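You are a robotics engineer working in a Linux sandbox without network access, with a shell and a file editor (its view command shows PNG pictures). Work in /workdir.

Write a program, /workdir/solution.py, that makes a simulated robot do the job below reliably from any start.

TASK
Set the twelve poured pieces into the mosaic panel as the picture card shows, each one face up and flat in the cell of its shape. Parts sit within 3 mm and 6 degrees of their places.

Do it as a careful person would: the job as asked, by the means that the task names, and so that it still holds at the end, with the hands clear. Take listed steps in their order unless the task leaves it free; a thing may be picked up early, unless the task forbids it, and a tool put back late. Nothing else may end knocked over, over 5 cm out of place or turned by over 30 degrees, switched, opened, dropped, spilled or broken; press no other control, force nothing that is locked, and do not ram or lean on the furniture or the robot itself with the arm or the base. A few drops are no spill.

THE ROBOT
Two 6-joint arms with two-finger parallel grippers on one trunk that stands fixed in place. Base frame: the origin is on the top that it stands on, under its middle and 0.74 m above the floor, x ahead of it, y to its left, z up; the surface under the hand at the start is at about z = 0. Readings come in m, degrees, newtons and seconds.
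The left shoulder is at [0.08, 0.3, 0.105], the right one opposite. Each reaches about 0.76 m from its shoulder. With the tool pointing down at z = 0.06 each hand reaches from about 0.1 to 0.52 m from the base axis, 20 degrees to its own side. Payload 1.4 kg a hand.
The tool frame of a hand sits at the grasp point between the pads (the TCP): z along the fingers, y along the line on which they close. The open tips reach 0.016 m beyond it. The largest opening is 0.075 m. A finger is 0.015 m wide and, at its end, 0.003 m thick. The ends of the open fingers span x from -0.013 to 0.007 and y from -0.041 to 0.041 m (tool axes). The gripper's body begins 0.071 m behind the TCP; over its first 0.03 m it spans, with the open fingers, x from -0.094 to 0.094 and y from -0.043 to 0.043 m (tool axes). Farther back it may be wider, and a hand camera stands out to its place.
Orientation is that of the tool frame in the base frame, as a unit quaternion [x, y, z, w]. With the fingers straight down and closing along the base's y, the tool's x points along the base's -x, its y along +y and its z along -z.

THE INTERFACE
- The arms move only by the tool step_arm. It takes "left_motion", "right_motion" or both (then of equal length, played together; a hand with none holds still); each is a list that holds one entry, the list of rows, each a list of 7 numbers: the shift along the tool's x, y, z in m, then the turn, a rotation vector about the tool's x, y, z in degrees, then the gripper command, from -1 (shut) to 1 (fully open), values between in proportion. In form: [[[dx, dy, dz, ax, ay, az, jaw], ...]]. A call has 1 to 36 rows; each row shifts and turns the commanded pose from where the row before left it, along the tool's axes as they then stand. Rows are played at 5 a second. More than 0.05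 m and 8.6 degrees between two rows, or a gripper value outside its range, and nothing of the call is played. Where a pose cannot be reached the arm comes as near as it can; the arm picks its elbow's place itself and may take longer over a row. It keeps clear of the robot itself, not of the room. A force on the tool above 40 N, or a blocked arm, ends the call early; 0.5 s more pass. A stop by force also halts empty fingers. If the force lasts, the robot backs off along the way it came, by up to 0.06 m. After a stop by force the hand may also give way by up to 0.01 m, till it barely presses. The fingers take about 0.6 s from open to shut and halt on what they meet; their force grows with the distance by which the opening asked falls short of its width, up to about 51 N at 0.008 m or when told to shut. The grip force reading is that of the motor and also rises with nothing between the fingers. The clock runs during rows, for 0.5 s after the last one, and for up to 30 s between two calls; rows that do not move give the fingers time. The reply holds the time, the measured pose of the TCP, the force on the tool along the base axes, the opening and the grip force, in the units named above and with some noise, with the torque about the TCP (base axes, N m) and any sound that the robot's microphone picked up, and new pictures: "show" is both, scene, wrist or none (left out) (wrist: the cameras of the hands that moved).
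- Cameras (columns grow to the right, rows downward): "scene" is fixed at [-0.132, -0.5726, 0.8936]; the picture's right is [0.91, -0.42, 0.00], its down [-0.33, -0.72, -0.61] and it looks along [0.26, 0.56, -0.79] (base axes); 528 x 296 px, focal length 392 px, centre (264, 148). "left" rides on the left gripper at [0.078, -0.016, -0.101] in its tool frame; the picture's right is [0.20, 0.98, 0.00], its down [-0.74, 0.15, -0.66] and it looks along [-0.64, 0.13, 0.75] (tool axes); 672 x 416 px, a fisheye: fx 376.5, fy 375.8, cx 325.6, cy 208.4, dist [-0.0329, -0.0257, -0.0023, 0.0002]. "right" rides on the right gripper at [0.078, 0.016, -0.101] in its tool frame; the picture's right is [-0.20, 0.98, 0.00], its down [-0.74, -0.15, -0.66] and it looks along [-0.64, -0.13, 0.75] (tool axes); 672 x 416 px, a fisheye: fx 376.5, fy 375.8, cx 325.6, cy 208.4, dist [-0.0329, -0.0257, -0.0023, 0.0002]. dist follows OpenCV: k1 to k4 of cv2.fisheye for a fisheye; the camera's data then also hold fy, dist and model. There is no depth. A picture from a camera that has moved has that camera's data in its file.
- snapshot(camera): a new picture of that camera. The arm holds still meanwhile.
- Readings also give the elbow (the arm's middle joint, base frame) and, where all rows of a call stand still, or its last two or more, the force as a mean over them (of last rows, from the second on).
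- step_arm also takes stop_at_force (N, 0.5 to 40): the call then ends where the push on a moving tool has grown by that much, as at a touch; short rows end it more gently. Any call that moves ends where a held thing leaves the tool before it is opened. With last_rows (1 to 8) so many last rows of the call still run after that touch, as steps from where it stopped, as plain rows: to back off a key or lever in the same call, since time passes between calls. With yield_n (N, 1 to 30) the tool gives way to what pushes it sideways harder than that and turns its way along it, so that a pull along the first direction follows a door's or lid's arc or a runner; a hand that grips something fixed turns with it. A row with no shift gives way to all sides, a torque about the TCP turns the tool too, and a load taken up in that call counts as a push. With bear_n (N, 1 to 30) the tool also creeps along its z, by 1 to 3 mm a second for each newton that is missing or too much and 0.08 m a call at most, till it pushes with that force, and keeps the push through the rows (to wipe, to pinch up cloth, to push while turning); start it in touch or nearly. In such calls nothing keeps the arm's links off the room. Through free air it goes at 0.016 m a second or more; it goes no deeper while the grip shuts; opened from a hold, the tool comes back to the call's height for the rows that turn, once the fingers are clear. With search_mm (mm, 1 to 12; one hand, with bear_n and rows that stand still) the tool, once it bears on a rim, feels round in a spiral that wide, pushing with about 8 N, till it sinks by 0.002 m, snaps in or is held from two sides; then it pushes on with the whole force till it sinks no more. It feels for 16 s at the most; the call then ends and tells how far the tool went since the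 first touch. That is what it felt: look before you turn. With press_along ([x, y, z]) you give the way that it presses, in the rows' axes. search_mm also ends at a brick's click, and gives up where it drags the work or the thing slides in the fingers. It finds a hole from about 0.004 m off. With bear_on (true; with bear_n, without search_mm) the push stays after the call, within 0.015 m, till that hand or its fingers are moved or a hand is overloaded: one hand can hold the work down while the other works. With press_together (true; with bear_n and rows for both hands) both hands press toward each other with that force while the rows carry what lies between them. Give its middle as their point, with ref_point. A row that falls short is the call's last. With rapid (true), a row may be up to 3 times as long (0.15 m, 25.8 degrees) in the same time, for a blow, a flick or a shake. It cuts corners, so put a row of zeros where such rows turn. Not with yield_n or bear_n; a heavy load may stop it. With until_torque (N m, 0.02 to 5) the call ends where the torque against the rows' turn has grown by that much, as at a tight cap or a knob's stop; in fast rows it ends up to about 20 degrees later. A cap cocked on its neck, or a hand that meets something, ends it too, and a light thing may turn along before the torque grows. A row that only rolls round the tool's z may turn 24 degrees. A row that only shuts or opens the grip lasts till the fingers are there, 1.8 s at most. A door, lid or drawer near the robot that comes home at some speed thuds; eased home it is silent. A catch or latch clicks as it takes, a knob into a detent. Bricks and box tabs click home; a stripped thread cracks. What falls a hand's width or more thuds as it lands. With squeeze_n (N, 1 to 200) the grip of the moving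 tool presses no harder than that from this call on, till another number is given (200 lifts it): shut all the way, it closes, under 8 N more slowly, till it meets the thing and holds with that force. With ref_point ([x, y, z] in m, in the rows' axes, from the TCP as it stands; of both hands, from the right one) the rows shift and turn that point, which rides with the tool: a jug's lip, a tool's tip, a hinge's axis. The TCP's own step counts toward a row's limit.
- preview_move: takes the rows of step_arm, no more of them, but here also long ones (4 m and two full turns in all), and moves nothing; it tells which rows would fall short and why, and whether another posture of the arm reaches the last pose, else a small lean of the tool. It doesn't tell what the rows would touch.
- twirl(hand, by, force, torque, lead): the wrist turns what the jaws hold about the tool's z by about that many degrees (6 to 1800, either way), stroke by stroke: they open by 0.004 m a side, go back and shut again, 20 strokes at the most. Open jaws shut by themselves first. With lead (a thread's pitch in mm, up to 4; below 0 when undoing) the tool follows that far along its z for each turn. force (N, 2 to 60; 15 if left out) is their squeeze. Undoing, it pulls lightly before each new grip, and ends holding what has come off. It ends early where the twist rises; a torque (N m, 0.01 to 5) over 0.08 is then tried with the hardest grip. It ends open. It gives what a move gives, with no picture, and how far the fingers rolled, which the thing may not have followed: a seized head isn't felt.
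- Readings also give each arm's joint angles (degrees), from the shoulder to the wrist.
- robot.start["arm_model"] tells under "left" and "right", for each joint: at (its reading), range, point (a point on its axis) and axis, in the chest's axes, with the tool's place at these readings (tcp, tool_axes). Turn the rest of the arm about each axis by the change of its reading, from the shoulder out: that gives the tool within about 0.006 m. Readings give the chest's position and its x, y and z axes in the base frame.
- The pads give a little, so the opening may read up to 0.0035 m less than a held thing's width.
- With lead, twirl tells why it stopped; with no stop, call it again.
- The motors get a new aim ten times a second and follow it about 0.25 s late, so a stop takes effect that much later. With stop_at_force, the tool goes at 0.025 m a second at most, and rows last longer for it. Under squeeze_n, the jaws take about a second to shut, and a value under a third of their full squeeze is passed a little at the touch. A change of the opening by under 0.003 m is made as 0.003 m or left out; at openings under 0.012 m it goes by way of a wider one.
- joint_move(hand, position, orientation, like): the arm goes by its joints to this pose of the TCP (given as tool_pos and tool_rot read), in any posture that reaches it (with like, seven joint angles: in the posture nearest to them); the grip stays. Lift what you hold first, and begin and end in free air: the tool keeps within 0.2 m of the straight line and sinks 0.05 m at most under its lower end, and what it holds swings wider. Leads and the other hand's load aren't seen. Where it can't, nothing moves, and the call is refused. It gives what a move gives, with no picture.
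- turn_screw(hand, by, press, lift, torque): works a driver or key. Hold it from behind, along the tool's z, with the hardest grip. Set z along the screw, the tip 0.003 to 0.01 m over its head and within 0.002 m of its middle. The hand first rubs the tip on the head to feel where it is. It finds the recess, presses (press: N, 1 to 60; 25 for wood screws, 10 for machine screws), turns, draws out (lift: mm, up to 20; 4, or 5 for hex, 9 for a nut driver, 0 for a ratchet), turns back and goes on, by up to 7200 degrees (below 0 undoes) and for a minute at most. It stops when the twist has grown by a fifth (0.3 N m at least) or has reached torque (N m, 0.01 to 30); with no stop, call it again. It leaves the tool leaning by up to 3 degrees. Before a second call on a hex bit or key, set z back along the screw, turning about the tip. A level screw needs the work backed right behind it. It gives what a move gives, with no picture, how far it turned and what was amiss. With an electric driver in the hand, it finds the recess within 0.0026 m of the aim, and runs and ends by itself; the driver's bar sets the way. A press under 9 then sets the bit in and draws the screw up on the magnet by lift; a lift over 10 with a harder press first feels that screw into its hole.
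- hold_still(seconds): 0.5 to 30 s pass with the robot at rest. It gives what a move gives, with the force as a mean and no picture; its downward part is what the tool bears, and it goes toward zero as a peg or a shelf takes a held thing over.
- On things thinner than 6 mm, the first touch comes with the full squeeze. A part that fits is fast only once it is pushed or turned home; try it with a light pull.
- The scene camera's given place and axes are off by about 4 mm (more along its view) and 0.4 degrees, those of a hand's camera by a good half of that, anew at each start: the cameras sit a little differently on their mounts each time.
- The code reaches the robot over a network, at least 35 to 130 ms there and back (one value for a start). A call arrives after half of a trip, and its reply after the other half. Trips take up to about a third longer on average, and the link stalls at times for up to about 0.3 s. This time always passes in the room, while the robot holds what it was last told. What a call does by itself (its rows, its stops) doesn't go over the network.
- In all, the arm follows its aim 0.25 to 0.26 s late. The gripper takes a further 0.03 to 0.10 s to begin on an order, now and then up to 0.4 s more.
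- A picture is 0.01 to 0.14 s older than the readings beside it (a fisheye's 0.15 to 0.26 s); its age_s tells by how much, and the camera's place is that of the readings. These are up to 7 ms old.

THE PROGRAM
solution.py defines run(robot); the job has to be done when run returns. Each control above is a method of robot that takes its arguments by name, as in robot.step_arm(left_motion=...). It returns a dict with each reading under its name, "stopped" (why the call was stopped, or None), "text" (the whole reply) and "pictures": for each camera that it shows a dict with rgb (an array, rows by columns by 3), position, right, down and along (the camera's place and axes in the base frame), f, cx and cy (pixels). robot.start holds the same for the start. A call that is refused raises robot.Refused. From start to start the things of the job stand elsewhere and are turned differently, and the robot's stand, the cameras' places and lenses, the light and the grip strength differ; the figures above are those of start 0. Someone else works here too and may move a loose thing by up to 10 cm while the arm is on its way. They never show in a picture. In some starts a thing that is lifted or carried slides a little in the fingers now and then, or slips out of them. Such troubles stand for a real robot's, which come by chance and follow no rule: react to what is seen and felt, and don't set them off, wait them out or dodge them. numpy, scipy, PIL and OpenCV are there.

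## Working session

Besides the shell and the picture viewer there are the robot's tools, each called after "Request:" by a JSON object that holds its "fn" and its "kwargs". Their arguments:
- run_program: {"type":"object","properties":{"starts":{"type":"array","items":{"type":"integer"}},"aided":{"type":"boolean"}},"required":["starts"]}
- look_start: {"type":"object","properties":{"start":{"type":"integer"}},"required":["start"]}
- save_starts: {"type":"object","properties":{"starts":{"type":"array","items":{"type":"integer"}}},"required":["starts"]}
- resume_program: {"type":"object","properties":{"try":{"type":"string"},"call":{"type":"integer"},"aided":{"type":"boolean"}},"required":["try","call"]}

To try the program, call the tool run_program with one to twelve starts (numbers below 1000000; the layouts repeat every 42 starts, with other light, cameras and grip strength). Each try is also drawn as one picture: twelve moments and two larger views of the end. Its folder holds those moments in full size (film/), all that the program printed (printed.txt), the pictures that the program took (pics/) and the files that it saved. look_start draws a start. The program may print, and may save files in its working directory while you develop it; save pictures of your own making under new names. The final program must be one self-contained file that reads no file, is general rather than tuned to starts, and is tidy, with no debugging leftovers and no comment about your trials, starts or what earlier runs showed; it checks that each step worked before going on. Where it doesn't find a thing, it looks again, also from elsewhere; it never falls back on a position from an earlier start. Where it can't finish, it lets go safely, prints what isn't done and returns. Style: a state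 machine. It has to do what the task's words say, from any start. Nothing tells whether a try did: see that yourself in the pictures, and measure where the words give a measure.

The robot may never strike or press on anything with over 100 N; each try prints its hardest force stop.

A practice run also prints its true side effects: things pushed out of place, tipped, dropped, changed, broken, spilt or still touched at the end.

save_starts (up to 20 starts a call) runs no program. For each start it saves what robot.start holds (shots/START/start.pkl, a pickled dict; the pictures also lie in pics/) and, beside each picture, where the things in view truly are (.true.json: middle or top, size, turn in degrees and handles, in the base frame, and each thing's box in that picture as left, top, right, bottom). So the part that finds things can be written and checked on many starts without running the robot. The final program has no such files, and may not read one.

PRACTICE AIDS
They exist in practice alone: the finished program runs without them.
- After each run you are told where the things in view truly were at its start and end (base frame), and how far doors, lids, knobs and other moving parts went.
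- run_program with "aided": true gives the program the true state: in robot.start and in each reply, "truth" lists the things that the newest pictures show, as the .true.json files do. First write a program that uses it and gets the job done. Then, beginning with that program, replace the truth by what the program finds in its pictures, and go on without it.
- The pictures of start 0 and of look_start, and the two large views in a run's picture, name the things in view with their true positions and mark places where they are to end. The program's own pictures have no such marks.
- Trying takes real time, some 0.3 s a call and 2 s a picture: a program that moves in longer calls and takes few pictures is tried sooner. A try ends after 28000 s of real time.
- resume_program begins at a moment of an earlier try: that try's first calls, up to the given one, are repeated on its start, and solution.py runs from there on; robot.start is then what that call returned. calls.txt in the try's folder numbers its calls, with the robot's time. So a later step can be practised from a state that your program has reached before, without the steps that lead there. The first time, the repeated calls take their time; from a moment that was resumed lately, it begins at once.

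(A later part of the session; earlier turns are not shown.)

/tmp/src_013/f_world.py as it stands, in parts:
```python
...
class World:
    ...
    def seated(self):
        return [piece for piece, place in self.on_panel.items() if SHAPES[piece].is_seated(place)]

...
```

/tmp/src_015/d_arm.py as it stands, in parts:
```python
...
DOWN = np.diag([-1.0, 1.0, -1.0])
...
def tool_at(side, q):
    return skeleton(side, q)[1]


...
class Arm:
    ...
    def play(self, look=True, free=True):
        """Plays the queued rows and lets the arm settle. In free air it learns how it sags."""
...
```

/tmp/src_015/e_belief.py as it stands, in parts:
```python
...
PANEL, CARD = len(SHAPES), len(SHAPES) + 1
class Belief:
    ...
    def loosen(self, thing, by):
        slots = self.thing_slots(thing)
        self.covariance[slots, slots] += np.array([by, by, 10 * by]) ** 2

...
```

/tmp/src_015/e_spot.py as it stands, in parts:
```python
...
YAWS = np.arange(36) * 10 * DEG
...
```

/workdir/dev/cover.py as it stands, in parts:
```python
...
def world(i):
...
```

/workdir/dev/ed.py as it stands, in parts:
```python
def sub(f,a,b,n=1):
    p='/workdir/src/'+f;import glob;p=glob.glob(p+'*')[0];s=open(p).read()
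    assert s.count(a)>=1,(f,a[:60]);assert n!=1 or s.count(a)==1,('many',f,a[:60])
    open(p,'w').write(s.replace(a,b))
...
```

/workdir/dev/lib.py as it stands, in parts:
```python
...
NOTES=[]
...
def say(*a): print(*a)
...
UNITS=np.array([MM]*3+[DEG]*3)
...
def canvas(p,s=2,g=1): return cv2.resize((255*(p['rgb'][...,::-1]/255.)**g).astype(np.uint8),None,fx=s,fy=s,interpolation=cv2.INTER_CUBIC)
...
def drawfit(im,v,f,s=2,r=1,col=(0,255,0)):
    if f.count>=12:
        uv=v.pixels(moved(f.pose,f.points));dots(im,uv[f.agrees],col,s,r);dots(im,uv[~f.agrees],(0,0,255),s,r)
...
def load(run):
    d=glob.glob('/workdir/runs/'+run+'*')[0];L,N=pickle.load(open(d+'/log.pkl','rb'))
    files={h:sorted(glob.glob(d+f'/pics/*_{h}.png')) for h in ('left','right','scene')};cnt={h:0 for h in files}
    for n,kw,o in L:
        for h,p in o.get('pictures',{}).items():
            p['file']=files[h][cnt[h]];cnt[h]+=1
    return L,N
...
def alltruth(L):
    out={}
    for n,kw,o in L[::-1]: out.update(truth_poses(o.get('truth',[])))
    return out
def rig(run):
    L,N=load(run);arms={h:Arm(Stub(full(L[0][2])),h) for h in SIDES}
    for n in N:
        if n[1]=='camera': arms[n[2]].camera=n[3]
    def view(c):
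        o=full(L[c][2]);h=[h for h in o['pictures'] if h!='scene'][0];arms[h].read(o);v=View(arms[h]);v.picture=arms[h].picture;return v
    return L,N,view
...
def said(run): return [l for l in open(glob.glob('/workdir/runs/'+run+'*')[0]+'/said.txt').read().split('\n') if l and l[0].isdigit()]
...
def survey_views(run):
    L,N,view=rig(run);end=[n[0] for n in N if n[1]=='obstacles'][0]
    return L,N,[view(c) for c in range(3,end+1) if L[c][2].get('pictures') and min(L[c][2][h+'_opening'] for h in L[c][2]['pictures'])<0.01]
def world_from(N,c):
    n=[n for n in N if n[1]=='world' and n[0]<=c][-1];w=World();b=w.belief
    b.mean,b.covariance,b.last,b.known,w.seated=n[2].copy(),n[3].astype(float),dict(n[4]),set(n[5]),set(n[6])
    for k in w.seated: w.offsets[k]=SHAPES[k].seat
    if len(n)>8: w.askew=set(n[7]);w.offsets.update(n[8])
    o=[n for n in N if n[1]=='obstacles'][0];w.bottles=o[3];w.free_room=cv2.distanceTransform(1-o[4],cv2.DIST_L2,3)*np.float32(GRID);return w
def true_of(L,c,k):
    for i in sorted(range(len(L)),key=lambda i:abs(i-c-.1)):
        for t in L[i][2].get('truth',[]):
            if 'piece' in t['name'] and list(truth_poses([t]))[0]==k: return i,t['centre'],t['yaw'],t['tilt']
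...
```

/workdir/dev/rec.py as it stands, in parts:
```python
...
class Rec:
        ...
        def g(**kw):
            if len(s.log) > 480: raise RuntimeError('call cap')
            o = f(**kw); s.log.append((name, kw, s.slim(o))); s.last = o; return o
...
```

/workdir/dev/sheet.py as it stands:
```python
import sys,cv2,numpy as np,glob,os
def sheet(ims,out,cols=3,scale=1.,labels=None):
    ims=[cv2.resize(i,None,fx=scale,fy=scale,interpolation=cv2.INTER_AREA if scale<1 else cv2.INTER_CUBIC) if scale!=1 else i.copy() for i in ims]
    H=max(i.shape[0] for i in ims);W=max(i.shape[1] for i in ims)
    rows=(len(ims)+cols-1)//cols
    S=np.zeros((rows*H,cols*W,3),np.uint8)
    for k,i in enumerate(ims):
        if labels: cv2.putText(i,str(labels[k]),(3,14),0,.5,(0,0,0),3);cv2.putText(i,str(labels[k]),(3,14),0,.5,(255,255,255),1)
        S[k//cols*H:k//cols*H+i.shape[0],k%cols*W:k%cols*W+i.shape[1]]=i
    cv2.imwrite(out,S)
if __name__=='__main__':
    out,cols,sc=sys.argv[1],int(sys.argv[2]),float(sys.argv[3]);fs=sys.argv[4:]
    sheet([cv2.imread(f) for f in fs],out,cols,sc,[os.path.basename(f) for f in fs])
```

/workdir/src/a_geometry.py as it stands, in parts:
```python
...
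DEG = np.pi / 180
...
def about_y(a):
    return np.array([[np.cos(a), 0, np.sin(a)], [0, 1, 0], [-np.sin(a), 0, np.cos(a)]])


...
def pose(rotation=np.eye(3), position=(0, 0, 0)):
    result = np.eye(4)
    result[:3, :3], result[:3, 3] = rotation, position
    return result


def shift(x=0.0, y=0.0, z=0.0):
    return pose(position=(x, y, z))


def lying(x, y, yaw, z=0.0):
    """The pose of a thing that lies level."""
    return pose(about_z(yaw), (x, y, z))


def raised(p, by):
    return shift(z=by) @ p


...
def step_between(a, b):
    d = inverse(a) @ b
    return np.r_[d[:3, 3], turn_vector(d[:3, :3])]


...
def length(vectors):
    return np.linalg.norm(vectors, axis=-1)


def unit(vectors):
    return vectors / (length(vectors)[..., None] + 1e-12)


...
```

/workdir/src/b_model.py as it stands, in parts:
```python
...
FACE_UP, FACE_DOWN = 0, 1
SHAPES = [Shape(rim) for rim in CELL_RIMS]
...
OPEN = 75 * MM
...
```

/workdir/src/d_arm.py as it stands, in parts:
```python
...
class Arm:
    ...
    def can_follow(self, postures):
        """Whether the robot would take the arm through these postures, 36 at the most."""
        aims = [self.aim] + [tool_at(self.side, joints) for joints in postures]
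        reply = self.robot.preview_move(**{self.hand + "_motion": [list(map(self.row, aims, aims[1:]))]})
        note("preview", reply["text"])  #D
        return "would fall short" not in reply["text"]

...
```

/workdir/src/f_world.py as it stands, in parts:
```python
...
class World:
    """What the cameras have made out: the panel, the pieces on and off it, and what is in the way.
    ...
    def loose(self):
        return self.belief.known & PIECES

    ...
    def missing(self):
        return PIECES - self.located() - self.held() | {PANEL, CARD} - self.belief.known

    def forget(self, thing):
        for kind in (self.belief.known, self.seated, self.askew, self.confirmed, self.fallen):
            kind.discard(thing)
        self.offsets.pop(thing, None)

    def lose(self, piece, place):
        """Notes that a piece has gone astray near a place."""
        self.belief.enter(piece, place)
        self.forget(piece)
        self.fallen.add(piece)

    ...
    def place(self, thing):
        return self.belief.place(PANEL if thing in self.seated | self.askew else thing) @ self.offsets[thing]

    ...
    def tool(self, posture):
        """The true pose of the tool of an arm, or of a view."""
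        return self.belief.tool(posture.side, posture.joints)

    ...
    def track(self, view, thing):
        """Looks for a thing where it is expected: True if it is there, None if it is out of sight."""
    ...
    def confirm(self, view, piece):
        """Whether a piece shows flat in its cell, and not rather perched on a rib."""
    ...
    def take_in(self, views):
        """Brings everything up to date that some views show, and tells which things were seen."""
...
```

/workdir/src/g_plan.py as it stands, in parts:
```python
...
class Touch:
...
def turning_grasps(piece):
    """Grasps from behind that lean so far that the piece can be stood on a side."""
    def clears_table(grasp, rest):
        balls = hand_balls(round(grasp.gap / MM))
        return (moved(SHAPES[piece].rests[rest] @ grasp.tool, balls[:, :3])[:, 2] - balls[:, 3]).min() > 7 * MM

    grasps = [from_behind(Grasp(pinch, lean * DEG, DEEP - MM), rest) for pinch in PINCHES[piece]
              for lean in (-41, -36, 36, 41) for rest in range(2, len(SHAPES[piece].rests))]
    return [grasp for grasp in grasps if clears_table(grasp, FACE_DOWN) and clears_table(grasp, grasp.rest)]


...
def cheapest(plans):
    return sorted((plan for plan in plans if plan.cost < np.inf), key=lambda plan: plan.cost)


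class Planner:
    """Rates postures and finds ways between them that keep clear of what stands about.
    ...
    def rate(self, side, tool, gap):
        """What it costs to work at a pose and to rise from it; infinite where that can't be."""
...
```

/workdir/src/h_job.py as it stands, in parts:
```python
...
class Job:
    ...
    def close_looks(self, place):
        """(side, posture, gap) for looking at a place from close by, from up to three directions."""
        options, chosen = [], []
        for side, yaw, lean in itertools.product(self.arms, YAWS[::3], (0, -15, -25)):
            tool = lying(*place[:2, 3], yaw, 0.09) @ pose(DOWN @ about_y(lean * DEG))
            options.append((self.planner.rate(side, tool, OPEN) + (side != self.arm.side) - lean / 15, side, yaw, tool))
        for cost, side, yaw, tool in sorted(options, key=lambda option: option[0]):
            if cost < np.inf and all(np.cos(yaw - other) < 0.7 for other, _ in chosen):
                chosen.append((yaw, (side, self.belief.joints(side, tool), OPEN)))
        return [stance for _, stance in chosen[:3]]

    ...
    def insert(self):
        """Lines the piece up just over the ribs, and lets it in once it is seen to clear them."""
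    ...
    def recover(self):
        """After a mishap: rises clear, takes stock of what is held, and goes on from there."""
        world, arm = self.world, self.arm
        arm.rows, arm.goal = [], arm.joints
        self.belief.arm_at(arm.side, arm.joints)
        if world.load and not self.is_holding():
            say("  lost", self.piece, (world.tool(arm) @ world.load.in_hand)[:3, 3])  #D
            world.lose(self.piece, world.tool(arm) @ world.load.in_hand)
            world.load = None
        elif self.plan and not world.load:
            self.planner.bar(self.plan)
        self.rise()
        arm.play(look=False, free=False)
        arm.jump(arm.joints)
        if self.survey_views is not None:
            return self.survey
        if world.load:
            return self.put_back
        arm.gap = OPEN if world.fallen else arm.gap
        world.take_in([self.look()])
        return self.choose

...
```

```bash
cd /workdir; cat dev/lib.py dev/build.py dev/rec.py dev/show.py dev/ed.py dev/cover.py
```

```text
import glob,pickle,json,sys,time,os
sys.path.insert(0,'/workdir/dev')
NOTES=[]
def note(*a): NOTES.append(a)
def say(*a): print(*a)
for _f in sorted(glob.glob('/workdir/src/[a-z]_*.py')): exec(compile(open(_f).read(),_f,'exec'))
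from sheet import sheet
np.set_printoptions(precision=2,suppress=True,linewidth=170)
UNITS=np.array([MM]*3+[DEG]*3)
def rd(o,h): return pose(Rotation.from_quat(o[h+'_tool_rot']).as_matrix(),o[h+'_tool_pos'])
def campose(p):
    u,_,v=np.linalg.svd(np.array([p['right'],p['down'],p['along']]).T);return pose(u@v,p['position'])
def logpics(run):
    return [(i,h,p,o) for i,(n,kw,o) in enumerate(pickle.load(open('/workdir/runs/'+run+'/log.pkl','rb'))) for h,p in o.get('pictures',{}).items() if h!='scene']
def shot(s): return pickle.load(open(f'/workdir/shots/{s}/start.pkl','rb'))
SZ=[(46, 48), (56, 56), (60, 40), (53, 56), (51, 58), (52, 55), (59, 52), (49, 56), (38, 45), (54, 48), (57, 55), (57, 41)]
def truth_poses(tr):
    out={}
    for t in tr:
        if 'piece' in t['name']:
            k=int(np.argmin(np.abs(np.array(SZ)-1000*np.array(t['size'][:2])).sum(1)));c=SHAPES[k].outline.corners
            out[k]=lying(*t['centre'][:2],t['yaw']*DEG,t['foot_top_z'][0])@shift(*-(c.min(0)+c.max(0))/2)
        elif 'panel' in t['name']: out[12]=lying(*t['centre'][:2],t['yaw']*DEG)
        elif 'card' in t['name']: out['card']=lying(*t['centre'][:2],t['yaw']*DEG)
    return out
def canvas(p,s=2,g=1): return cv2.resize((255*(p['rgb'][...,::-1]/255.)**g).astype(np.uint8),None,fx=s,fy=s,interpolation=cv2.INTER_CUBIC)
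def dots(im,uv,col=(0,0,255),s=2,r=1):
    for q in uv:
        if abs(q).max()<3000: cv2.circle(im,tuple(((q+.5)*s-.5).round().astype(int).tolist()),r,col,-1)
def drawfit(im,v,f,s=2,r=1,col=(0,255,0)):
    if f.count>=12:
        uv=v.pixels(moved(f.pose,f.points));dots(im,uv[f.agrees],col,s,r);dots(im,uv[~f.agrees],(0,0,255),s,r)
class Stub:
    def __init__(s,start): s.start=start
def load(run):
    d=glob.glob('/workdir/runs/'+run+'*')[0];L,N=pickle.load(open(d+'/log.pkl','rb'))
    files={h:sorted(glob.glob(d+f'/pics/*_{h}.png')) for h in ('left','right','scene')};cnt={h:0 for h in files}
    for n,kw,o in L:
        for h,p in o.get('pictures',{}).items():
            p['file']=files[h][cnt[h]];cnt[h]+=1
    return L,N
def full(o):
    o=dict(o);o['pictures']={h:dict(p,rgb=cv2.imread(p['file'])[...,::-1]) for h,p in o.get('pictures',{}).items()};return o
def alltruth(L):
    out={}
    for n,kw,o in L[::-1]: out.update(truth_poses(o.get('truth',[])))
    return out
def rig(run):
    L,N=load(run);arms={h:Arm(Stub(full(L[0][2])),h) for h in SIDES}
    for n in N:
        if n[1]=='camera': arms[n[2]].camera=n[3]
    def view(c):
        o=full(L[c][2]);h=[h for h in o['pictures'] if h!='scene'][0];arms[h].read(o);v=View(arms[h]);v.picture=arms[h].picture;return v
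    return L,N,view
def crop(im,uv,s,r=90):
    c=(uv*s).astype(int);r=int(r*s);im=np.pad(im,((r,r),(r,r),(0,0)));return im[c[1]:c[1]+2*r,c[0]:c[0]+2*r].copy()
def said(run): return [l for l in open(glob.glob('/workdir/runs/'+run+'*')[0]+'/said.txt').read().split('\n') if l and l[0].isdigit()]
def carries(run,N):
    """[(piece,[(call,pose)...])]"""
    S=said(run);starts=[(int(l.split()[0]),int(l.split()[2])) for l in S if l.split()[1]=='grip'];out={}
    for n in N:
        if n[1]=='fit' and n[4]=='held': out.setdefault(max(s for s in starts if s[0]<n[0]),[]).append((n[2],n[5]))
    return [(k[1],v) for k,v in out.items()]
def survey_views(run):
    L,N,view=rig(run);end=[n[0] for n in N if n[1]=='obstacles'][0]
    return L,N,[view(c) for c in range(3,end+1) if L[c][2].get('pictures') and min(L[c][2][h+'_opening'] for h in L[c][2]['pictures'])<0.01]
def world_from(N,c):
    n=[n for n in N if n[1]=='world' and n[0]<=c][-1];w=World();b=w.belief
    b.mean,b.covariance,b.last,b.known,w.seated=n[2].copy(),n[3].astype(float),dict(n[4]),set(n[5]),set(n[6])
    for k in w.seated: w.offsets[k]=SHAPES[k].seat
    if len(n)>8: w.askew=set(n[7]);w.offsets.update(n[8])
    o=[n for n in N if n[1]=='obstacles'][0];w.bottles=o[3];w.free_room=cv2.distanceTransform(1-o[4],cv2.DIST_L2,3)*np.float32(GRID);return w
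def true_of(L,c,k):
    for i in sorted(range(len(L)),key=lambda i:abs(i-c-.1)):
        for t in L[i][2].get('truth',[]):
            if 'piece' in t['name'] and list(truth_poses([t]))[0]==k: return i,t['centre'],t['yaw'],t['tilt']
def drawsolid(im,v,k,fr,s,col=(0,255,0)):
    e=SHAPES[k].solid.edges;ok=((v.eye(fr)-e[:,0])*e[:,2]).sum(1)>0;dots(im,v.pixels(moved(fr,e[ok,0])),col,s,1)
import sys,glob,re
mode=sys.argv[1]
s=''.join(open(f).read() for f in sorted(glob.glob('/workdir/src/[a-z]_*.py')))
if mode=='final':
    s=''.join(l for l in s.splitlines(True) if not l.rstrip().endswith('#D'))
else:
    for f in sys.argv[2:]: s+='\n\n'+open(f).read()
    s+=open('/workdir/dev/rec.py').read()
compile(s,'solution.py','exec');open('/workdir/solution.py','w').write(s);print(len(s.splitlines()),'lines')


# ---------------------------------------------------------------- dev harness
import pickle, time, traceback
NOTES = []
REC = []


def note(kind, *a):
    if kind == "fit":
        view, thing, fit = a
        uv = view.pixels(moved(fit.pose, fit.points)).astype(np.float16) if fit.count >= 12 else None
        a = (view.call, view.arm.hand, thing, fit.pose, fit.support, fit.count, uv, fit.agrees if uv is not None else None)
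    if kind == "world":
        w = a[0]; a = (w.belief.mean.copy(), w.belief.covariance.astype(np.float32), dict(w.belief.last), set(w.belief.known), set(w.seated), set(w.askew), dict(w.offsets))
    NOTES.append((len(REC[0].log) - 1 if REC else 0, kind, *a))


UNITS = np.array([MM] * 3 + [DEG] * 3)
plain_view = View.__init__


def view_init(s, arm):
    plain_view(s, arm); s.call = len(REC[0].log) - 1 if REC else 0


View.__init__ = view_init
SAID = []


def say(*a):
    line = '%d ' % (len(REC[0].log) - 1) + ' '.join(str(x) for x in a)
    SAID.append(line)


class Rec:
    def __init__(s, robot):
        s.r = robot; s.start = robot.start; s.Refused = robot.Refused; s.log = [('start', {}, s.slim(robot.start))]; s.last = robot.start

    def slim(s, o):
        o = dict(o); o['pictures'] = {h: {k: v for k, v in p.items() if k != 'rgb'} for h, p in o.get('pictures', {}).items()}
        return o

    def __getattr__(s, name):
        f = getattr(s.r, name)

        def g(**kw):
            if len(s.log) > 480: raise RuntimeError('call cap')
            o = f(**kw); s.log.append((name, kw, s.slim(o))); s.last = o; return o
        return g


SZ = [(46, 48), (56, 56), (60, 40), (53, 56), (51, 58), (52, 55), (59, 52), (49, 56), (38, 45), (54, 48), (57, 55), (57, 41)]


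def truth_poses(tr):
    out = {}
    for t in tr:
        if 'piece' in t['name']:
            k = int(np.argmin(np.abs(np.array(SZ) - 1000 * np.array(t['size'][:2])).sum(1))); c = SHAPES[k].outline.corners
            out[k] = lying(*t['centre'][:2], t['yaw'] * DEG, t['foot_top_z'][0]) @ shift(*-(c.min(0) + c.max(0)) / 2)
        elif 'panel' in t['name']: out[12] = lying(*t['centre'][:2], t['yaw'] * DEG)
        elif 'card' in t['name']: out['card'] = lying(*t['centre'][:2], t['yaw'] * DEG)
    return out


plain_run = run


def run(robot):
    np.set_printoptions(precision=2, suppress=True, linewidth=150)
    r = Rec(robot); REC.append(r)
    try:
        plain_run(r)
    except Exception:
        print(traceback.format_exc()[-900:]); SAID.append(traceback.format_exc())
    finally:
        open('said.txt', 'w').write('\n'.join(SAID) + '\n')
        import collections, resource
        print(dict(collections.Counter(l.split()[1] for l in SAID if l.split(' ')[1].isalpha())), 'cpu %.0f' % time.process_time(), 'MB', resource.getrusage(resource.RUSAGE_SELF).ru_maxrss // 1024)
        print([l[:70] for l in SAID if 'interrupted' in l][:4])
        pickle.dump((r.log, NOTES), open('log.pkl', 'wb'))
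"""show.py RUN call[,call..] [cols] [scale] : pictures with the fits drawn in"""
from lib import *
run=sys.argv[1];L,N=load(run);calls=[int(c) for c in sys.argv[2].split(',')]
cols=int(sys.argv[3]) if len(sys.argv)>3 else 2;s=float(sys.argv[4]) if len(sys.argv)>4 else 1.4
ims=[]
for c in calls:
    for h,p in full(L[c][2])['pictures'].items():
        im=canvas(p,s,.8);txt=[]
        for n in N:
            if n[1]=='fit' and n[2]==c and n[3]==h:
                txt.append((n[4] if not isinstance(n[4],tuple) else (n[4][0],int(n[4][1])),round(float(n[6]),2),n[7]))
                if n[8] is not None and not (isinstance(n[4],tuple) and n[4][0]=='spot'):
                    uv=n[8].astype(float);dots(im,uv[n[9]],(0,255,0),s,1);dots(im,uv[~n[9]],(0,0,255),s,1)
        print(c,h,'open %.1f'%(L[c][2][h+'_opening']*1000),' '.join('%s:%.2f/%d'%t for t in txt))
        cv2.putText(im,str(c),(5,25),0,.8,(255,255,0),2);ims.append(im)
sheet(ims,'/tmp/a.png',cols)
def sub(f,a,b,n=1):
    p='/workdir/src/'+f;import glob;p=glob.glob(p+'*')[0];s=open(p).read()
    assert s.count(a)>=1,(f,a[:60]);assert n!=1 or s.count(a)==1,('many',f,a[:60])
    open(p,'w').write(s.replace(a,b))
def between(f,a,z,b):
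    import glob;p=glob.glob('/workdir/src/'+f+'*')[0];s=open(p).read();i=s.index(a);j=s.index(z,i+1) if z else len(s)
    open(p,'w').write(s[:i]+b+s[j:])
from lib import *
import layouts
CARDS={}
def world(i):
    th=layouts.things(i);T=truth_poses(th);w=World()
    for k in T:
        if k!='card': w.belief.enter(k,T[k])
    b=min([t['centre'][:2] for t in th if 'bottle' in t['name']] or [(9,9)])
    w.belief.enter(CARD,T['card']@shift(y=-0.0965) if 'card' in T else CARDS.get(i,lying(b[0]-0.0965,b[1]-0.39,-np.pi/2)))
    w.bottles=[np.array(t['centre'][:2]) for t in th if 'bottle' in t['name']]
    cl=np.zeros(TABLE.shape[:2],bool)
    for t in th:
        if not any(s in t['name'] for s in('piece','panel')):
            cl|=rectangle(t['size'][0]/2,t['size'][1]/2).outside(moved(inverse(lying(*t['centre'][:2],t['yaw']*DEG)),at_height(TABLE,0)))<0.004
    w.free_room=cv2.distanceTransform(1-cl.astype(np.uint8),cv2.DIST_L2,3)*np.float32(GRID)
    return w
if __name__=='__main__':
  for i in (map(int,sys.argv[1:]) if len(sys.argv)>1 else range(42)):
    w=world(i);p=Planner(w);out=[]
    for k in w.loose():
        t=p.transfers(k)
        if not t or t[0].cost>7:
            picks=p.picks(k,FIRM_GRASPS[k],w.place(k))
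            if not picks or picks[0].cost>6:
                d=p.drags(k)
                out.append('%d@(%.2f,%.2f) %s'%(k,*w.place(k)[:2,3],'%.1f/%d'%(picks[0].cost,picks[0].side) if picks else 'NONE')+(' drag %.1f/%d'%(d[0].cost,d[0].side) if d else ' NODRAG'))
        if not p.set_costs(k): out.append('%d NOSET'%k)
    print(i,len(w.loose()),w.place(CARD)[:2,3],len(w.bottles),out,flush=True)
```

```bash
cd /workdir/dev; cat > /tmp/s1.py <<'E'
import sys; sys.path.insert(0,'/workdir/dev')
from lib import *
import lib
for run in sys.argv[1:]:
    t=time.process_time()
    L,N,views=survey_views(run);T=alltruth(L[:25]);w=World();lib.NOTES.clear()
    rec=[];ol=lib.likeness
    def lk(view,piece,frame,bodies=()):
        r=ol(view,piece,frame,bodies);rec.append((view,piece,frame,r));return r
    lib.likeness=lk
    w.take_in(views);lib.likeness=ol
    good=[];bad=[]
    for v,k,f,r in rec:
        if k in T:
            d=step_between(T[k],w.tool(v)@f)
            (good if length(d[:2])<0.02 and abs(d[5])<12*DEG else bad).append(r)
    err={k:step_between(T[k],w.place(k)) for k in w.loose() if k in T}
    spots=[(n[2][1],step_between(T[n[2][1]],w.tool(n[1])@n[3].pose)) for n in lib.NOTES if n[0]=='fit' and isinstance(n[2],tuple) and n[2][0]=='spot' and n[2][1] in T]
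    false=[k for k,d in spots if length(d[:2])>0.025 or abs(d[5])>15*DEG]
    print(run,'missing',w.missing(),'good pct',np.percentile(good,[0,5,25,50]),'bad',np.percentile(bad,[50,95,100]),'spots',len(spots),'false',false,'maxerr %.1f'%(max(length(e[:2]) for e in err.values())*1000),'cpu %.0f'%(time.process_time()-t),flush=True)
E
(python /tmp/s1.py 015_start12 015_start29 015_start3 015_start31 013_start1 013_start5 013_start6 > /tmp/o1 2>&1 &  python /tmp/s1.py 015_start37 015_start39 015_start4 015_start7 013_start8 013_start9 > /tmp/o2 2>&1; wait; cat /tmp/o1 /tmp/o2)
```

```text
015_start12 missing set() good pct [0.72 0.79 0.84 0.87] bad [0.54 0.85 0.89] spots 41 false [] maxerr 17.5 cpu 10
015_start29 missing {6} good pct [0.68 0.76 0.84 0.89] bad [0.51 0.87 0.89] spots 39 false [2] maxerr 15.1 cpu 9
015_start3 missing set() good pct [0.74 0.79 0.82 0.88] bad [0.49 0.81 0.91] spots 31 false [2] maxerr 10.7 cpu 8
015_start31 missing set() good pct [0.58 0.74 0.81 0.86] bad [0.52 0.83 0.88] spots 34 false [] maxerr 9.2 cpu 10
013_start1 missing set() good pct [0.71 0.77 0.83 0.88] bad [0.54 0.86 0.92] spots 37 false [] maxerr 15.4 cpu 9
013_start5 missing set() good pct [0.59 0.71 0.79 0.83] bad [0.54 0.86 0.89] spots 42 false [] maxerr 16.1 cpu 10
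013_start6 missing set() good pct [0.64 0.78 0.83 0.87] bad [0.52 0.86 0.89] spots 41 false [] maxerr 9.3 cpu 8
015_start37 missing set() good pct [0.74 0.79 0.82 0.88] bad [0.49 0.81 0.91] spots 31 false [2] maxerr 10.7 cpu 8
015_start39 missing set() good pct [0.47 0.8  0.84 0.89] bad [0.58 0.87 0.92] spots 46 false [11] maxerr 22.1 cpu 10
015_start4 missing set() good pct [0.44 0.79 0.84 0.88] bad [0.51 0.84 0.89] spots 40 false [] maxerr 14.3 cpu 10
015_start7 missing {1} good pct [0.59 0.7  0.83 0.86] bad [0.54 0.85 0.89] spots 33 false [2] maxerr 17.2 cpu 9
013_start8 missing set() good pct [0.7  0.74 0.84 0.87] bad [0.56 0.91 0.92] spots 33 false [2, 2] maxerr 25.9 cpu 8
013_start9 missing set() good pct [0.44 0.75 0.86 0.89] bad [0.58 0.85 0.87] spots 34 false [1] maxerr 17.4 cpu 10
```

```bash
cd /workdir/dev; awk '$1>=92 && $1<=125' ../runs/015_start7/said.txt | cut -c1-150; cat > /tmp/s2.py <<'E'
import sys; sys.path.insert(0,'/workdir/dev')
from lib import *
L,N=load('015_start7')
for n in N:
    if n[1]=='fit' and isinstance(n[4],tuple) and n[4][0]=='spot' and n[4][1]==10: print(n[0],n[2],n[3],n[4],n[6],n[7],n[8].astype(float).mean(0))
E
python /tmp/s2.py
```

```text
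92   error [ 0.44 -0.23 -0.    0.14  0.18 -0.26] sunk 0.0
93   held [ 0.04  0.06  0.51  0.07 -0.35 -0.33]
93 carry 9
94 insert 9
95   near [-1.38  0.27 21.72 -0.23  0.17  0.25] 1.5 21.9
96   near [-0.85  1.1   8.51  0.1   0.07  0.  ] 1.1 8.6
97   near [ 0.13 -1.08  7.05 -0.08 -0.14  0.07] 1.1 7.1
98   near [-0.19  0.29  9.21  0.09  0.1  -0.13] 0.3 9.3
98 inspect 9
99 choose 9
99   plan 10 1 Grasp cost 0.8 None
100 reach 10
101 choose 10
101 search 10
109 choose 10
109   plan 10 1 Grasp cost 0.7 None
110 reach 10
112 choose 10
112 search 10
115 choose 10
115   plan 10 1 Grasp cost 0.8 None
116 reach 10
117 choose 10
117 search 10
120 choose 10
120   plan 10 1 Grasp cost 1.3 None
121 reach 10
122 choose 10
122 search 10
124 choose 10
124   plan 10 1 Grasp cost 1.2 None
125 reach 10
18 15 left ('spot', 10) 1.0 135 [219.4  216.02]
18 18 left ('spot', 10) 0.8592592592592593 135 [427.55 192.53]
34 34 left ('spot', 10) 0.9850746268656716 134 [557.65 179.09]
40 40 left ('spot', 10) 1.0 72 [645.95 160.18]
42 42 left ('spot', 10) 0.9777777777777777 135 [319.04 120.59]
```

```bash
cd /workdir/dev; awk '$1>=40 && $1<=62' ../runs/015_start7/said.txt | cut -c1-150; python show.py 015_start7 99,101,109,112 2 1.2; grep -n "askew\|fallen" /tmp/src_015/f_world.py | head -40
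```

```text
40 choose 3
40   plan 10 1 Grasp cost 0.7 None
41 reach 10
42 grip 10
43   error [ 1.19  1.17 -0.35 -0.08  0.19 -0.06] sunk -0.3
44   held [ 0.73 -0.73 -0.37 -0.87  0.5  -0.18]
44 carry 10
45   interrupted: stopped in row 8 (left hand): the held thing left the tool; the commanded pose is now the measured one
45 recover 10
45   lost 10 [0.34 0.19 0.06]
48 choose 10
48 search 10
99 left open 54.0 12:0.88/708 13:0.91/221 ('seat', 9):1.00/69 ('seat', 10):0.29/62 ('spot', 0):0.99/84 0:0.99/84
101 left open 72.2 12:0.87/166 ('spot', 11):0.94/127 ('spot', 1):0.96/79 1:0.96/79 ('askew', 10):0.52/73
109 left open 0.0 12:0.96/300 13:0.95/547 ('seat', 10):0.69/48 ('spot', 7):0.96/130 ('spot', 11):1.00/126 1:0.74/133 6:1.00/74 7:0.76/130 8:0.68/112 11:1.00/126 ('askew', 10):0.74/73 ('askew', 10):0.60/73 ('askew', 10):0.68/73 ('askew', 10):0.73/73 ('askew', 10):0.44/73 ('askew', 10):0.68/73 ('askew', 10):0.63/73 ('askew', 10):0.42/73
112 left open 71.8 12:0.94/473 ('spot', 1):1.00/107 ('askew', 10):0.62/72
134:    A piece is loose on the table, held, seated in its cell, askew (with a pose in the panel's
140:        self.seated, self.confirmed, self.fallen = set(), set(), set()
141:        self.askew = {}
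150:        return self.loose() | self.seated | set(self.askew)
159:        for kind in (self.belief.known, self.seated, self.confirmed, self.fallen):
161:        self.askew.pop(thing, None)
164:        """Notes that a piece has fallen near a place."""
167:        self.fallen.add(piece)
170:        if thing in self.seated or thing in self.askew:
171:            return self.belief.place(PANEL) @ self.askew.get(thing, SHAPES[thing].seat)
212:        least = 25 if thing in self.askew else 50 if thing in PIECES else 120
215:        if thing in self.askew:
216:            return self.adopt_askew(view, thing, [guess])
236:    def adopt_askew(self, view, piece, guesses):
237:        """Takes a piece to lie askew where its face is seen near a guess, if it can rest there."""
244:            note("fit", view, ("askew", piece, gap, likeness(view, piece, fit.pose)), fit)  #D
249:            self.askew[piece] = inverse(self.place(PANEL)) @ self.tool(view) @ max(options, key=Fit.merit).pose
296:    def find_fallen(self, view, piece):
298:        guesses = fallen_guesses(view, to_tool, piece, self.belief.place(piece)[:2, 3], self.heights)
299:        return self.adopt_askew(view, piece, [to_tool @ guess for guess in guesses])
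318:            seen |= {piece for piece in self.fallen | set(self.askew) if self.confirm(views[-1], piece)}
320:        seen |= track_all(self.loose() | set(self.askew))[True]
321:        for piece in self.fallen - seen:
322:            if PANEL in self.belief.known and self.find_fallen(views[-1], piece):
326:        self.fallen -= seen
```

View /tmp/a.png

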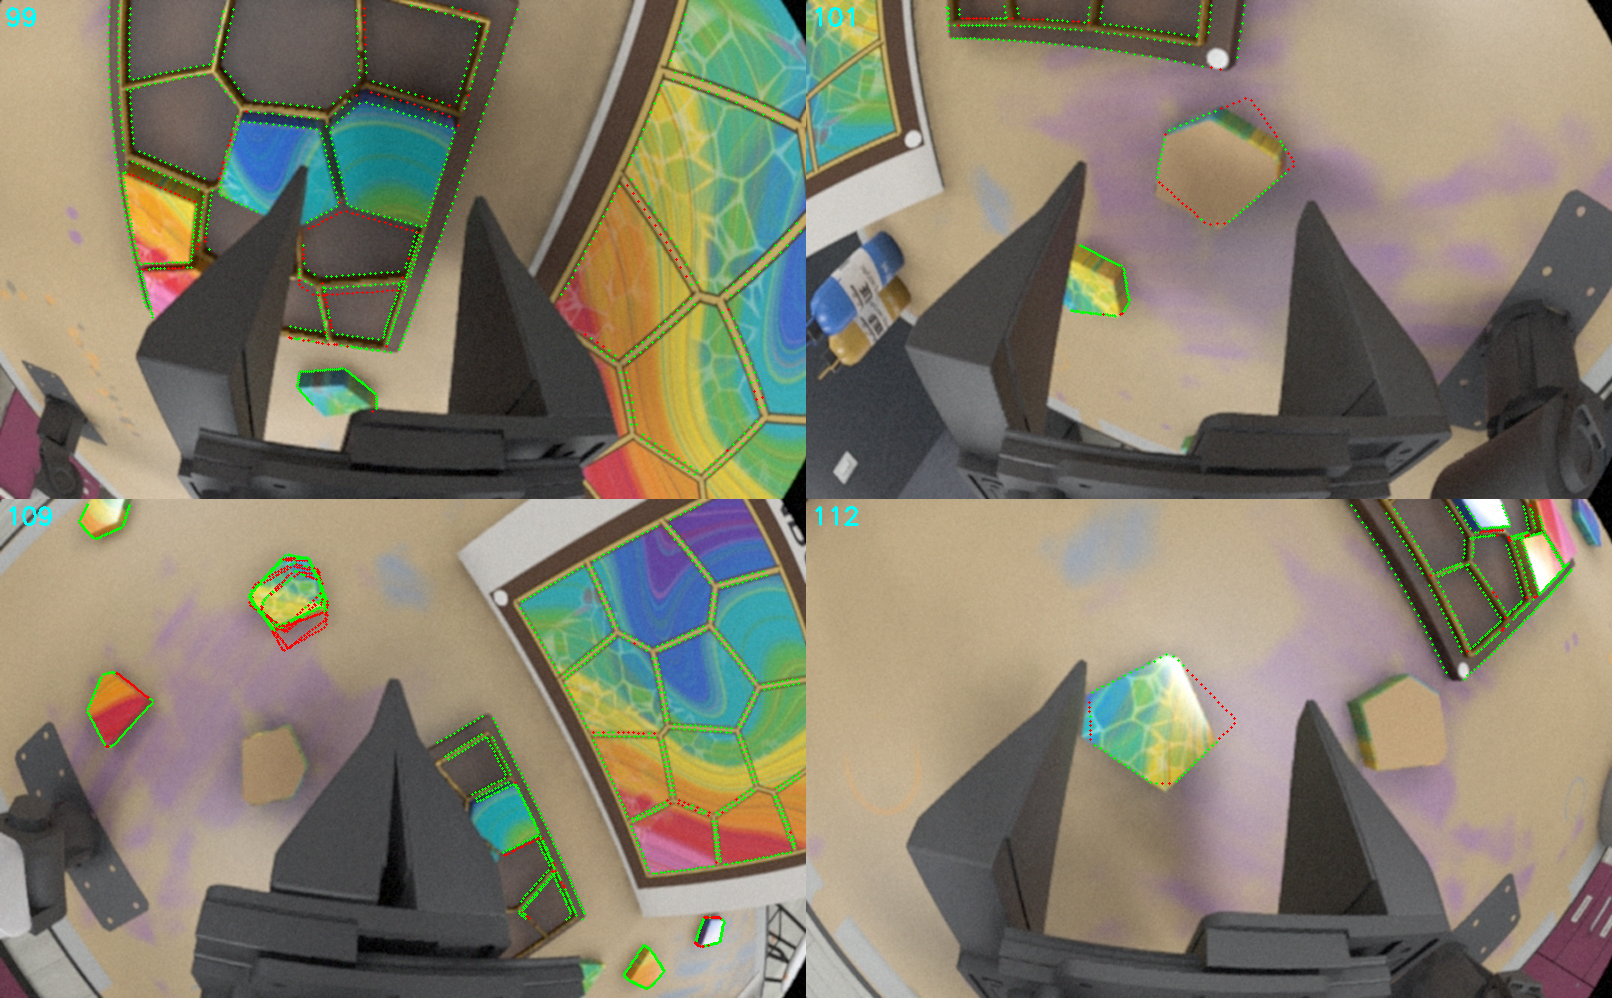

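```bash
cd /workdir/dev; sed -i "s|d=glob.glob('/workdir/runs/'+run+'\*')\[0\]|d=sorted(glob.glob('/workdir/runs/'+run+'*'))[0]|; s|open(glob.glob('/workdir/runs/'+run+'\*')\[0\]|open(sorted(glob.glob('/workdir/runs/'+run+'*'))[0]|" lib.py; cat > /tmp/s3.py <<'E'
import sys; sys.path.insert(0,'/workdir/dev')
from lib import *
import lib
# replay each 'inspect' look with the new confirm
for run in sys.argv[1:]:
    L,N,view=rig(run);S=said(run);out=[]
    for l in S:
        p=l.split()
        if p[1]=='inspect':
            c=int(p[0])+1;k=int(p[2])
            wn=[n for n in N if n[1]=='world' and n[0]>=c]
            if not wn or wn[0][0]!=c: continue
            w=world_from(N,c)
            if k in w.loose(): continue
            v=view(c);w.forget(k);w.askew.add(k);w.offsets[k]=SHAPES[k].seat
            lib.NOTES.clear()
            w.belief.loosen(PANEL,0.0005);w.track(v,PANEL)
            ok=w.confirm(v,k);f=[n[3] for n in lib.NOTES if n[0]=='fit' and n[2]==('seat',k)]
            tr=true_of(L,c,k)
            out.append('%d:%d %s %.2f z%.0f t%.0f'%(c,k,'Y' if ok else 'n',f[0].support if f else -1,tr[1][2]*1000,tr[3]))
    print(run,' | '.join(out),flush=True)
E
(python /tmp/s3.py 015_start12 015_start29 015_start3 015_start31 > /tmp/o1 2>&1 &  python /tmp/s3.py 015_start37 015_start39 015_start4 015_start7 > /tmp/o2 2>&1; wait; cat /tmp/o1 /tmp/o2)
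```

```text
015_start12 28:0 Y 1.00 z22 t0 | 46:6 Y 1.00 z22 t0 | 55:7 Y 1.00 z22 t0 | 63:4 Y 0.93 z22 t0 | 75:3 Y 1.00 z22 t0 | 85:2 Y 1.00 z22 t0 | 94:1 Y 0.93 z22 t0 | 112:5 Y 0.97 z22 t0 | 131:8 Y 0.98 z22 t0 | 151:9 Y 1.00 z22 t0 | 187:10 Y 1.00 z22 t0
015_start29 27:5 Y 1.00 z22 t0 | 35:3 Y 1.00 z22 t0 | 44:10 Y 0.99 z22 t0 | 52:11 Y 0.94 z22 t0 | 60:6 Y 0.93 z22 t0 | 69:0 Y 1.00 z22 t0 | 78:1 Y 1.00 z22 t0 | 86:2 Y 1.00 z22 t0 | 95:9 Y 0.97 z22 t0 | 105:4 Y 1.00 z22 t0 | 125:7 Y 1.00 z22 t0
015_start3 29:5 Y 1.00 z22 t0 | 40:1 Y 1.00 z22 t0 | 50:9 Y 1.00 z22 t0 | 59:0 Y 1.00 z22 t0 | 70:7 Y 1.00 z22 t0 | 79:2 Y 1.00 z22 t0 | 93:11 Y 1.00 z22 t0 | 111:4 Y 1.00 z22 t0 | 121:3 Y 0.89 z22 t0 | 131:8 Y 0.93 z22 t0 | 140:10 Y 0.99 z22 t0
015_start31 26:5 Y 1.00 z22 t0 | 36:4 Y 1.00 z22 t0 | 46:6 Y 0.99 z22 t0 | 56:7 Y 1.00 z22 t0 | 68:11 Y 1.00 z22 t0 | 77:1 Y 0.99 z22 t0 | 86:9 Y 1.00 z22 t0 | 95:0 Y 0.93 z22 t0 | 105:8 Y 1.00 z22 t0 | 114:3 Y 1.00 z22 t0 | 131:2 Y 0.95 z22 t0
015_start37 29:4 Y 0.93 z22 t0 | 37:5 Y 0.98 z22 t0 | 48:3 Y 1.00 z22 t0 | 56:7 Y 1.00 z22 t0 | 64:9 Y 1.00 z22 t0 | 74:8 Y 0.81 z22 t0 | 83:10 Y 0.99 z22 t0 | 92:0 Y 1.00 z22 t0 | 101:2 Y 1.00 z22 t0 | 117:1 Y 1.00 z22 t0
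015_start39 27:4 Y 0.99 z22 t0 | 36:0 Y 1.00 z22 t0 | 44:9 Y 1.00 z22 t0 | 52:11 Y 1.00 z22 t0 | 63:2 Y 1.00 z22 t0 | 71:5 Y 1.00 z22 t0 | 81:8 n 0.66 z26 t10 | 96:3 n 0.84 z22 t0 | 114:6 Y 1.00 z22 t0 | 133:7 Y 1.00 z22 t0 | 150:10 Y 0.99 z22 t0
015_start4 27:10 Y 1.00 z22 t0 | 36:6 Y 1.00 z22 t0 | 45:5 Y 0.98 z22 t0 | 54:11 Y 0.97 z22 t0 | 64:7 Y 1.00 z22 t0 | 73:3 Y 0.99 z22 t0 | 83:0 Y 1.00 z22 t0 | 92:2 Y 1.00 z22 t0 | 100:9 Y 1.00 z22 t0 | 117:1 Y 1.00 z22 t0 | 134:4 Y 0.99 z22 t0
015_start7 31:5 Y 1.00 z22 t0 | 40:3 Y 1.00 z22 t0 | 87:2 Y 1.00 z22 t0 | 99:9 Y 1.00 z22 t0 | 151:1 Y 1.00 z22 t0 | 161:4 Y 1.00 z22 t0 | 170:6 Y 1.00 z22 t0 | 198:0 Y 1.00 z22 t0 | 207:11 Y 1.00 z22 t0
```

```bash
cd /workdir/dev; cat > /tmp/s4.py <<'E'
import sys; sys.path.insert(0,'/workdir/dev')
from lib import *
import lib
L,N,view=rig('015_start39')
for c0,k,cs in ((81,8,(81,82,83)),(96,3,(96,97))):
    w=world_from(N,c0);w.forget(k);w.askew.add(k);w.offsets[k]=raised(SHAPES[k].seat,0.004)
    if k==3: w.seated.discard(8); w.askew.add(8); w.offsets[8]=keep
    for c in cs:
        if not L[c][2].get('pictures'): continue
        v=view(c);lib.NOTES.clear();w.belief.loosen(PANEL,0.0005);seen=w.take_in([v])
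        print(c,k,'seen',seen,'askew',w.askew,step_between(SHAPES[k].seat,w.offsets[k])/UNITS,[(n[2],round(n[3].support,2)) for n in lib.NOTES if n[0]=='fit' and isinstance(n[2],tuple) and n[2][0]=='seat'])
    keep=w.offsets[k]
E
python /tmp/s4.py
```

```text
81 8 seen {8, 1, 12, 6} askew {8} [ -0.28  -2.89   3.64 -10.1   -1.95  -1.39] [(('seat', 8), np.float64(0.62))]
83 8 seen {8, 1, 12, 6} askew {8} [-0.56 -1.9   3.05 -9.82 -1.19 -1.58] [(('seat', 8), np.float64(0.76))]
96 3 seen {8, 3, 12, 13} askew {8, 3} [ 0.28 -0.98  2.33 -2.4   0.21  0.13] [(('seat', 8), np.float64(0.62)), (('seat', 3), np.float64(0.84))]
```

```bash
cd /workdir/dev; cat >> /tmp/s4.py <<'E'
im=canvas(v.picture,2.2,.8)
for n in lib.NOTES:
    if n[0]=='fit' and (n[2]==12 or n[2]==('seat',3)): drawfit(im,v,n[3],2.2,1,(0,255,0) if n[2]==12 else (255,255,0))
    if n[0]=='fit': print(n[2],round(n[3].support,2),n[3].count)
    if n[0]=='update': print(n[2],n[3]/UNITS,n[4])
cv2.imwrite('/tmp/a.png',im)
E
python /tmp/s4.py
```

```text
81 8 seen {8, 1, 12, 6} askew {8} [ -0.28  -2.89   3.64 -10.1   -1.95  -1.39] [(('seat', 8), np.float64(0.62))]
83 8 seen {8, 1, 12, 6} askew {8} [-0.56 -1.9   3.05 -9.82 -1.19 -1.58] [(('seat', 8), np.float64(0.76))]
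96 3 seen {8, 3, 12, 13} askew {8, 3} [ 0.28 -0.98  2.33 -2.4   0.21  0.13] [(('seat', 8), np.float64(0.62)), (('seat', 3), np.float64(0.84))]
12 0.81 783
12 [ 0.08 -0.03  0.15  0.01 -0.01 -0.04] 0.08845018480405523
13 0.88 132
13 [-0.32  4.16 -1.6  -1.5   0.42  0.67] 1.363637084120106
('seat', 8) 0.62 52
('seat', 3) 0.84 75
('spot', 6) 0.99 125
('askew', 3, np.float64(0.00022706946802533712), np.float64(0.8728423802998175)) 0.97 75
('askew', 3, np.float64(0.0012587442704969417), np.float64(0.8635353115001727)) 1.0 75
('askew', 3, np.float64(0.0012192926255482437), np.float64(0.864181794066915)) 0.99 75
('askew', 3, np.float64(-0.0007148731849316269), np.float64(0.8910522862362564)) 0.99 75
('askew', 3, np.float64(-0.0006896580909657325), np.float64(0.8905544455746908)) 0.99 75
('askew', 3, np.float64(0.00015865786888348728), np.float64(0.8732498723300399)) 0.97 75
('askew', 8, np.float64(-0.0032521879849425304), np.float64(0.848756098353228)) 0.96 53
('askew', 8, np.float64(-0.0005298957431941129), np.float64(0.8462445507360281)) 0.96 53
('askew', 8, np.float64(-0.0007595848622213939), np.float64(0.8444085537627468)) 0.98 53
('askew', 8, np.float64(-0.006638013199264891), np.float64(0.8219708766973511)) 0.72 47
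('askew', 8, np.float64(-0.008811885829604058), np.float64(0.8417337041700107)) 0.98 54
```

View /tmp/a.png

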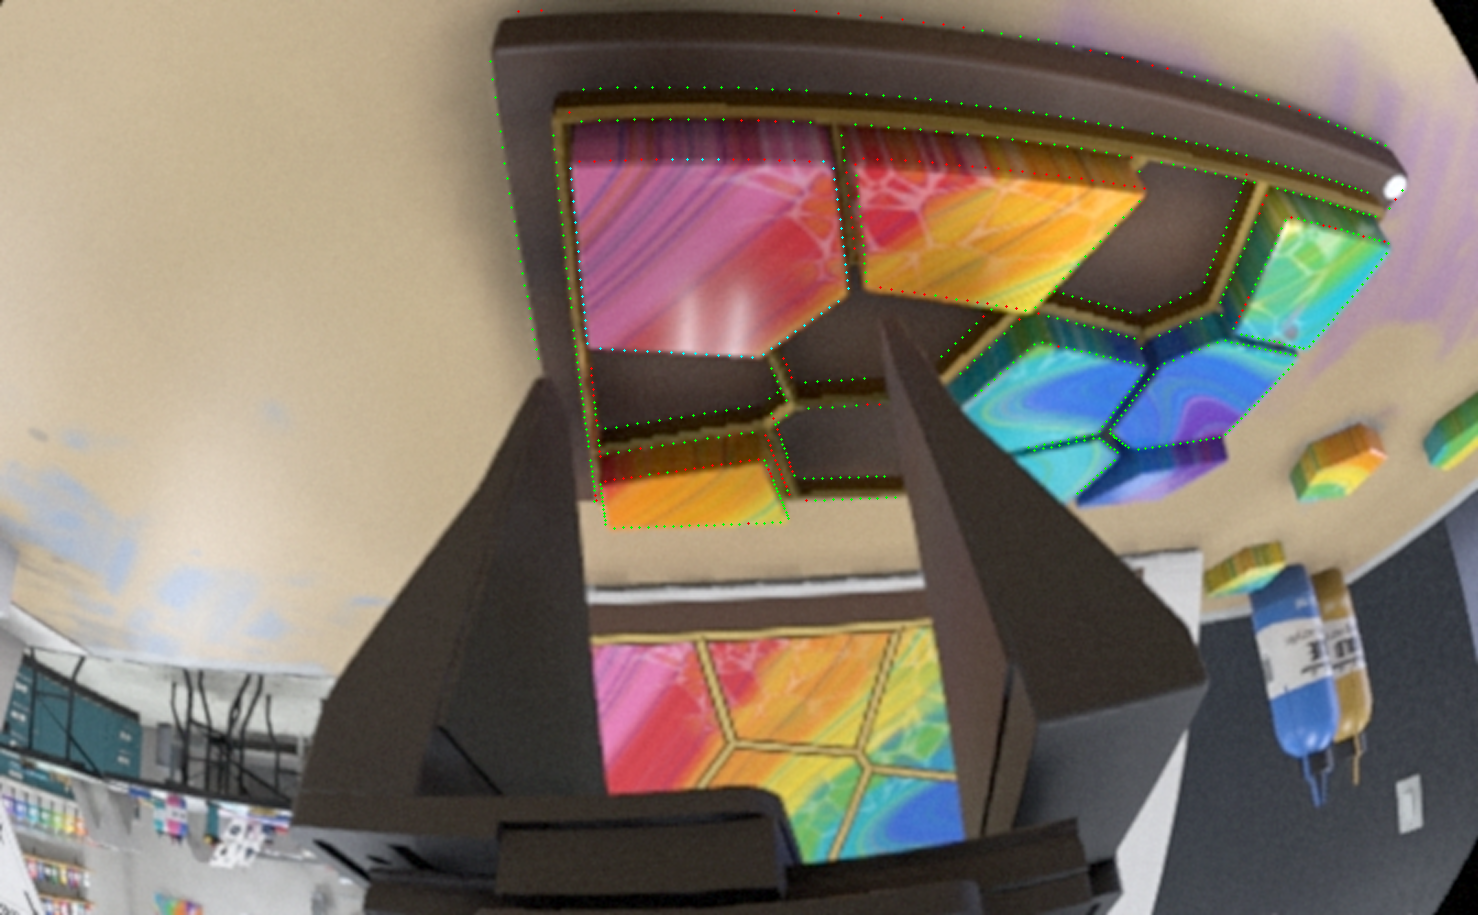

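```bash
cd /workdir/dev; cat > /tmp/ed1.py <<'E'
import sys; sys.path.insert(0,'/workdir/dev')
from ed import *
sub('d_','''        aims = [self.aim] + [tool_at(self.side, joints) for joints in postures]
''','''        if self.rows:
            self.play(look=False)
        aims = [self.aim] + [tool_at(self.side, joints) for joints in postures]
''')
sub('g_','''    return [grasp for grasp in grasps if clears_table(grasp, FACE_DOWN) and clears_table(grasp, grasp.rest)]''',
'''    return cheapest(grasp for grasp in grasps if clears_table(grasp, FACE_DOWN) and clears_table(grasp, grasp.rest))''')
sub('h_','''        for side, yaw, lean in itertools.product(self.arms, YAWS[::3], (0, -15, -25)):
            tool = lying(*place[:2, 3], yaw, 0.09) @ pose(DOWN @ about_y(lean * DEG))
            options.append((self.planner.rate(side, tool, OPEN) + (side != self.arm.side) - lean / 15, side, yaw, tool))
''','''        for side, yaw, lean, back in itertools.product(self.arms, YAWS[::3], (0, -15, -30), (0, 0.05)):
            tool = lying(*place[:2, 3], yaw, 0.09) @ pose(DOWN @ about_y(lean * DEG), (-back, 0, 0))
            cost = self.planner.rate(side, tool, OPEN) + (side != self.arm.side) + abs(lean) / 15 + 20 * back
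            options.append((cost, side, yaw, tool))
''')
sub('h_','''            say("  lost", self.piece, (world.tool(arm) @ world.load.in_hand)[:3, 3])  #D
            world.lose(self.piece, world.tool(arm) @ world.load.in_hand)
''','''            back = (world.tool(self.newest_views[arm.side]) - world.tool(arm))[:2, 3]
            world.lose(self.piece, shift(*unit(back) * min(0.06, length(back))) @ world.tool(arm) @ world.load.in_hand)
            say("  lost", self.piece, world.place(self.piece)[:3, 3])  #D
''')
E
python /tmp/ed1.py; cat > /tmp/s5.py <<'E'
import sys; sys.path.insert(0,'/workdir/dev')
from lib import *
import cover
for d in sorted(glob.glob('/workdir/runs/01[35]*')):
    L,N=load(os.path.basename(d));o=[n for n in N if n[1]=='obstacles'][0]
    tb={}
    for n,kw,r in L[:20]:
        for t in r.get('truth',[]):
            if 'bottle' in t['name']: tb[t['name']]=np.array(t['centre'][:2])
    T=alltruth(L[:20]);w=world_from(N,20)
    print(os.path.basename(d),[ (np.round((o[3][np.argmin([length(b-t) for b in o[3]])]-t)*1000)) for t in tb.values()] if o[3] else 'none',len(o[3]),'panel err',(w.place(PANEL)-T[12])[:2,3]*1000)
class J(Job):
    def __init__(s,w):
        s.arms={1:None,-1:None};s.world=w;s.belief=w.belief;s.planner=Planner(w);s.arm=type('A',(),{'side':1})
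for i in (0,7,37,39):
    w=cover.world(i);j=J(w);t=time.time()
    print(i,[len(j.close_looks(w.place(k))) for k in w.loose()],[len(j.close_looks(w.place(PANEL)@s.seat)) for s in SHAPES],'%.1f'%((time.time()-t)/24))
print([ (g.tool[:3,3]*1000).round() for g in turning_grasps(0)[:2]])
w=cover.world(0);j=J(w);print([(tool_at(s,q)[:3,3],tool_at(s,q)[:3,0],tool_at(s,q)[:3,2]) for s,q,_ in j.close_looks(lying(.62,.2,0))])
E
python /tmp/s5.py
```

```text
013_start1 [array([20.,  4.])] 2 panel err [ 7.62 -0.5 ]
013_start3 [array([20., -8.])] 2 panel err [-1.42 -2.94]Traceback (most recent call last):
  File "/tmp/s5.py", line 5, in <module>
    L,N=load(os.path.basename(d));o=[n for n in N if n[1]=='obstacles'][0]
                                    ~~~~~~~~~~~~~~~~~~~~~~~~~~~~~~~~~~~^^^
IndexError: list index out of range
```

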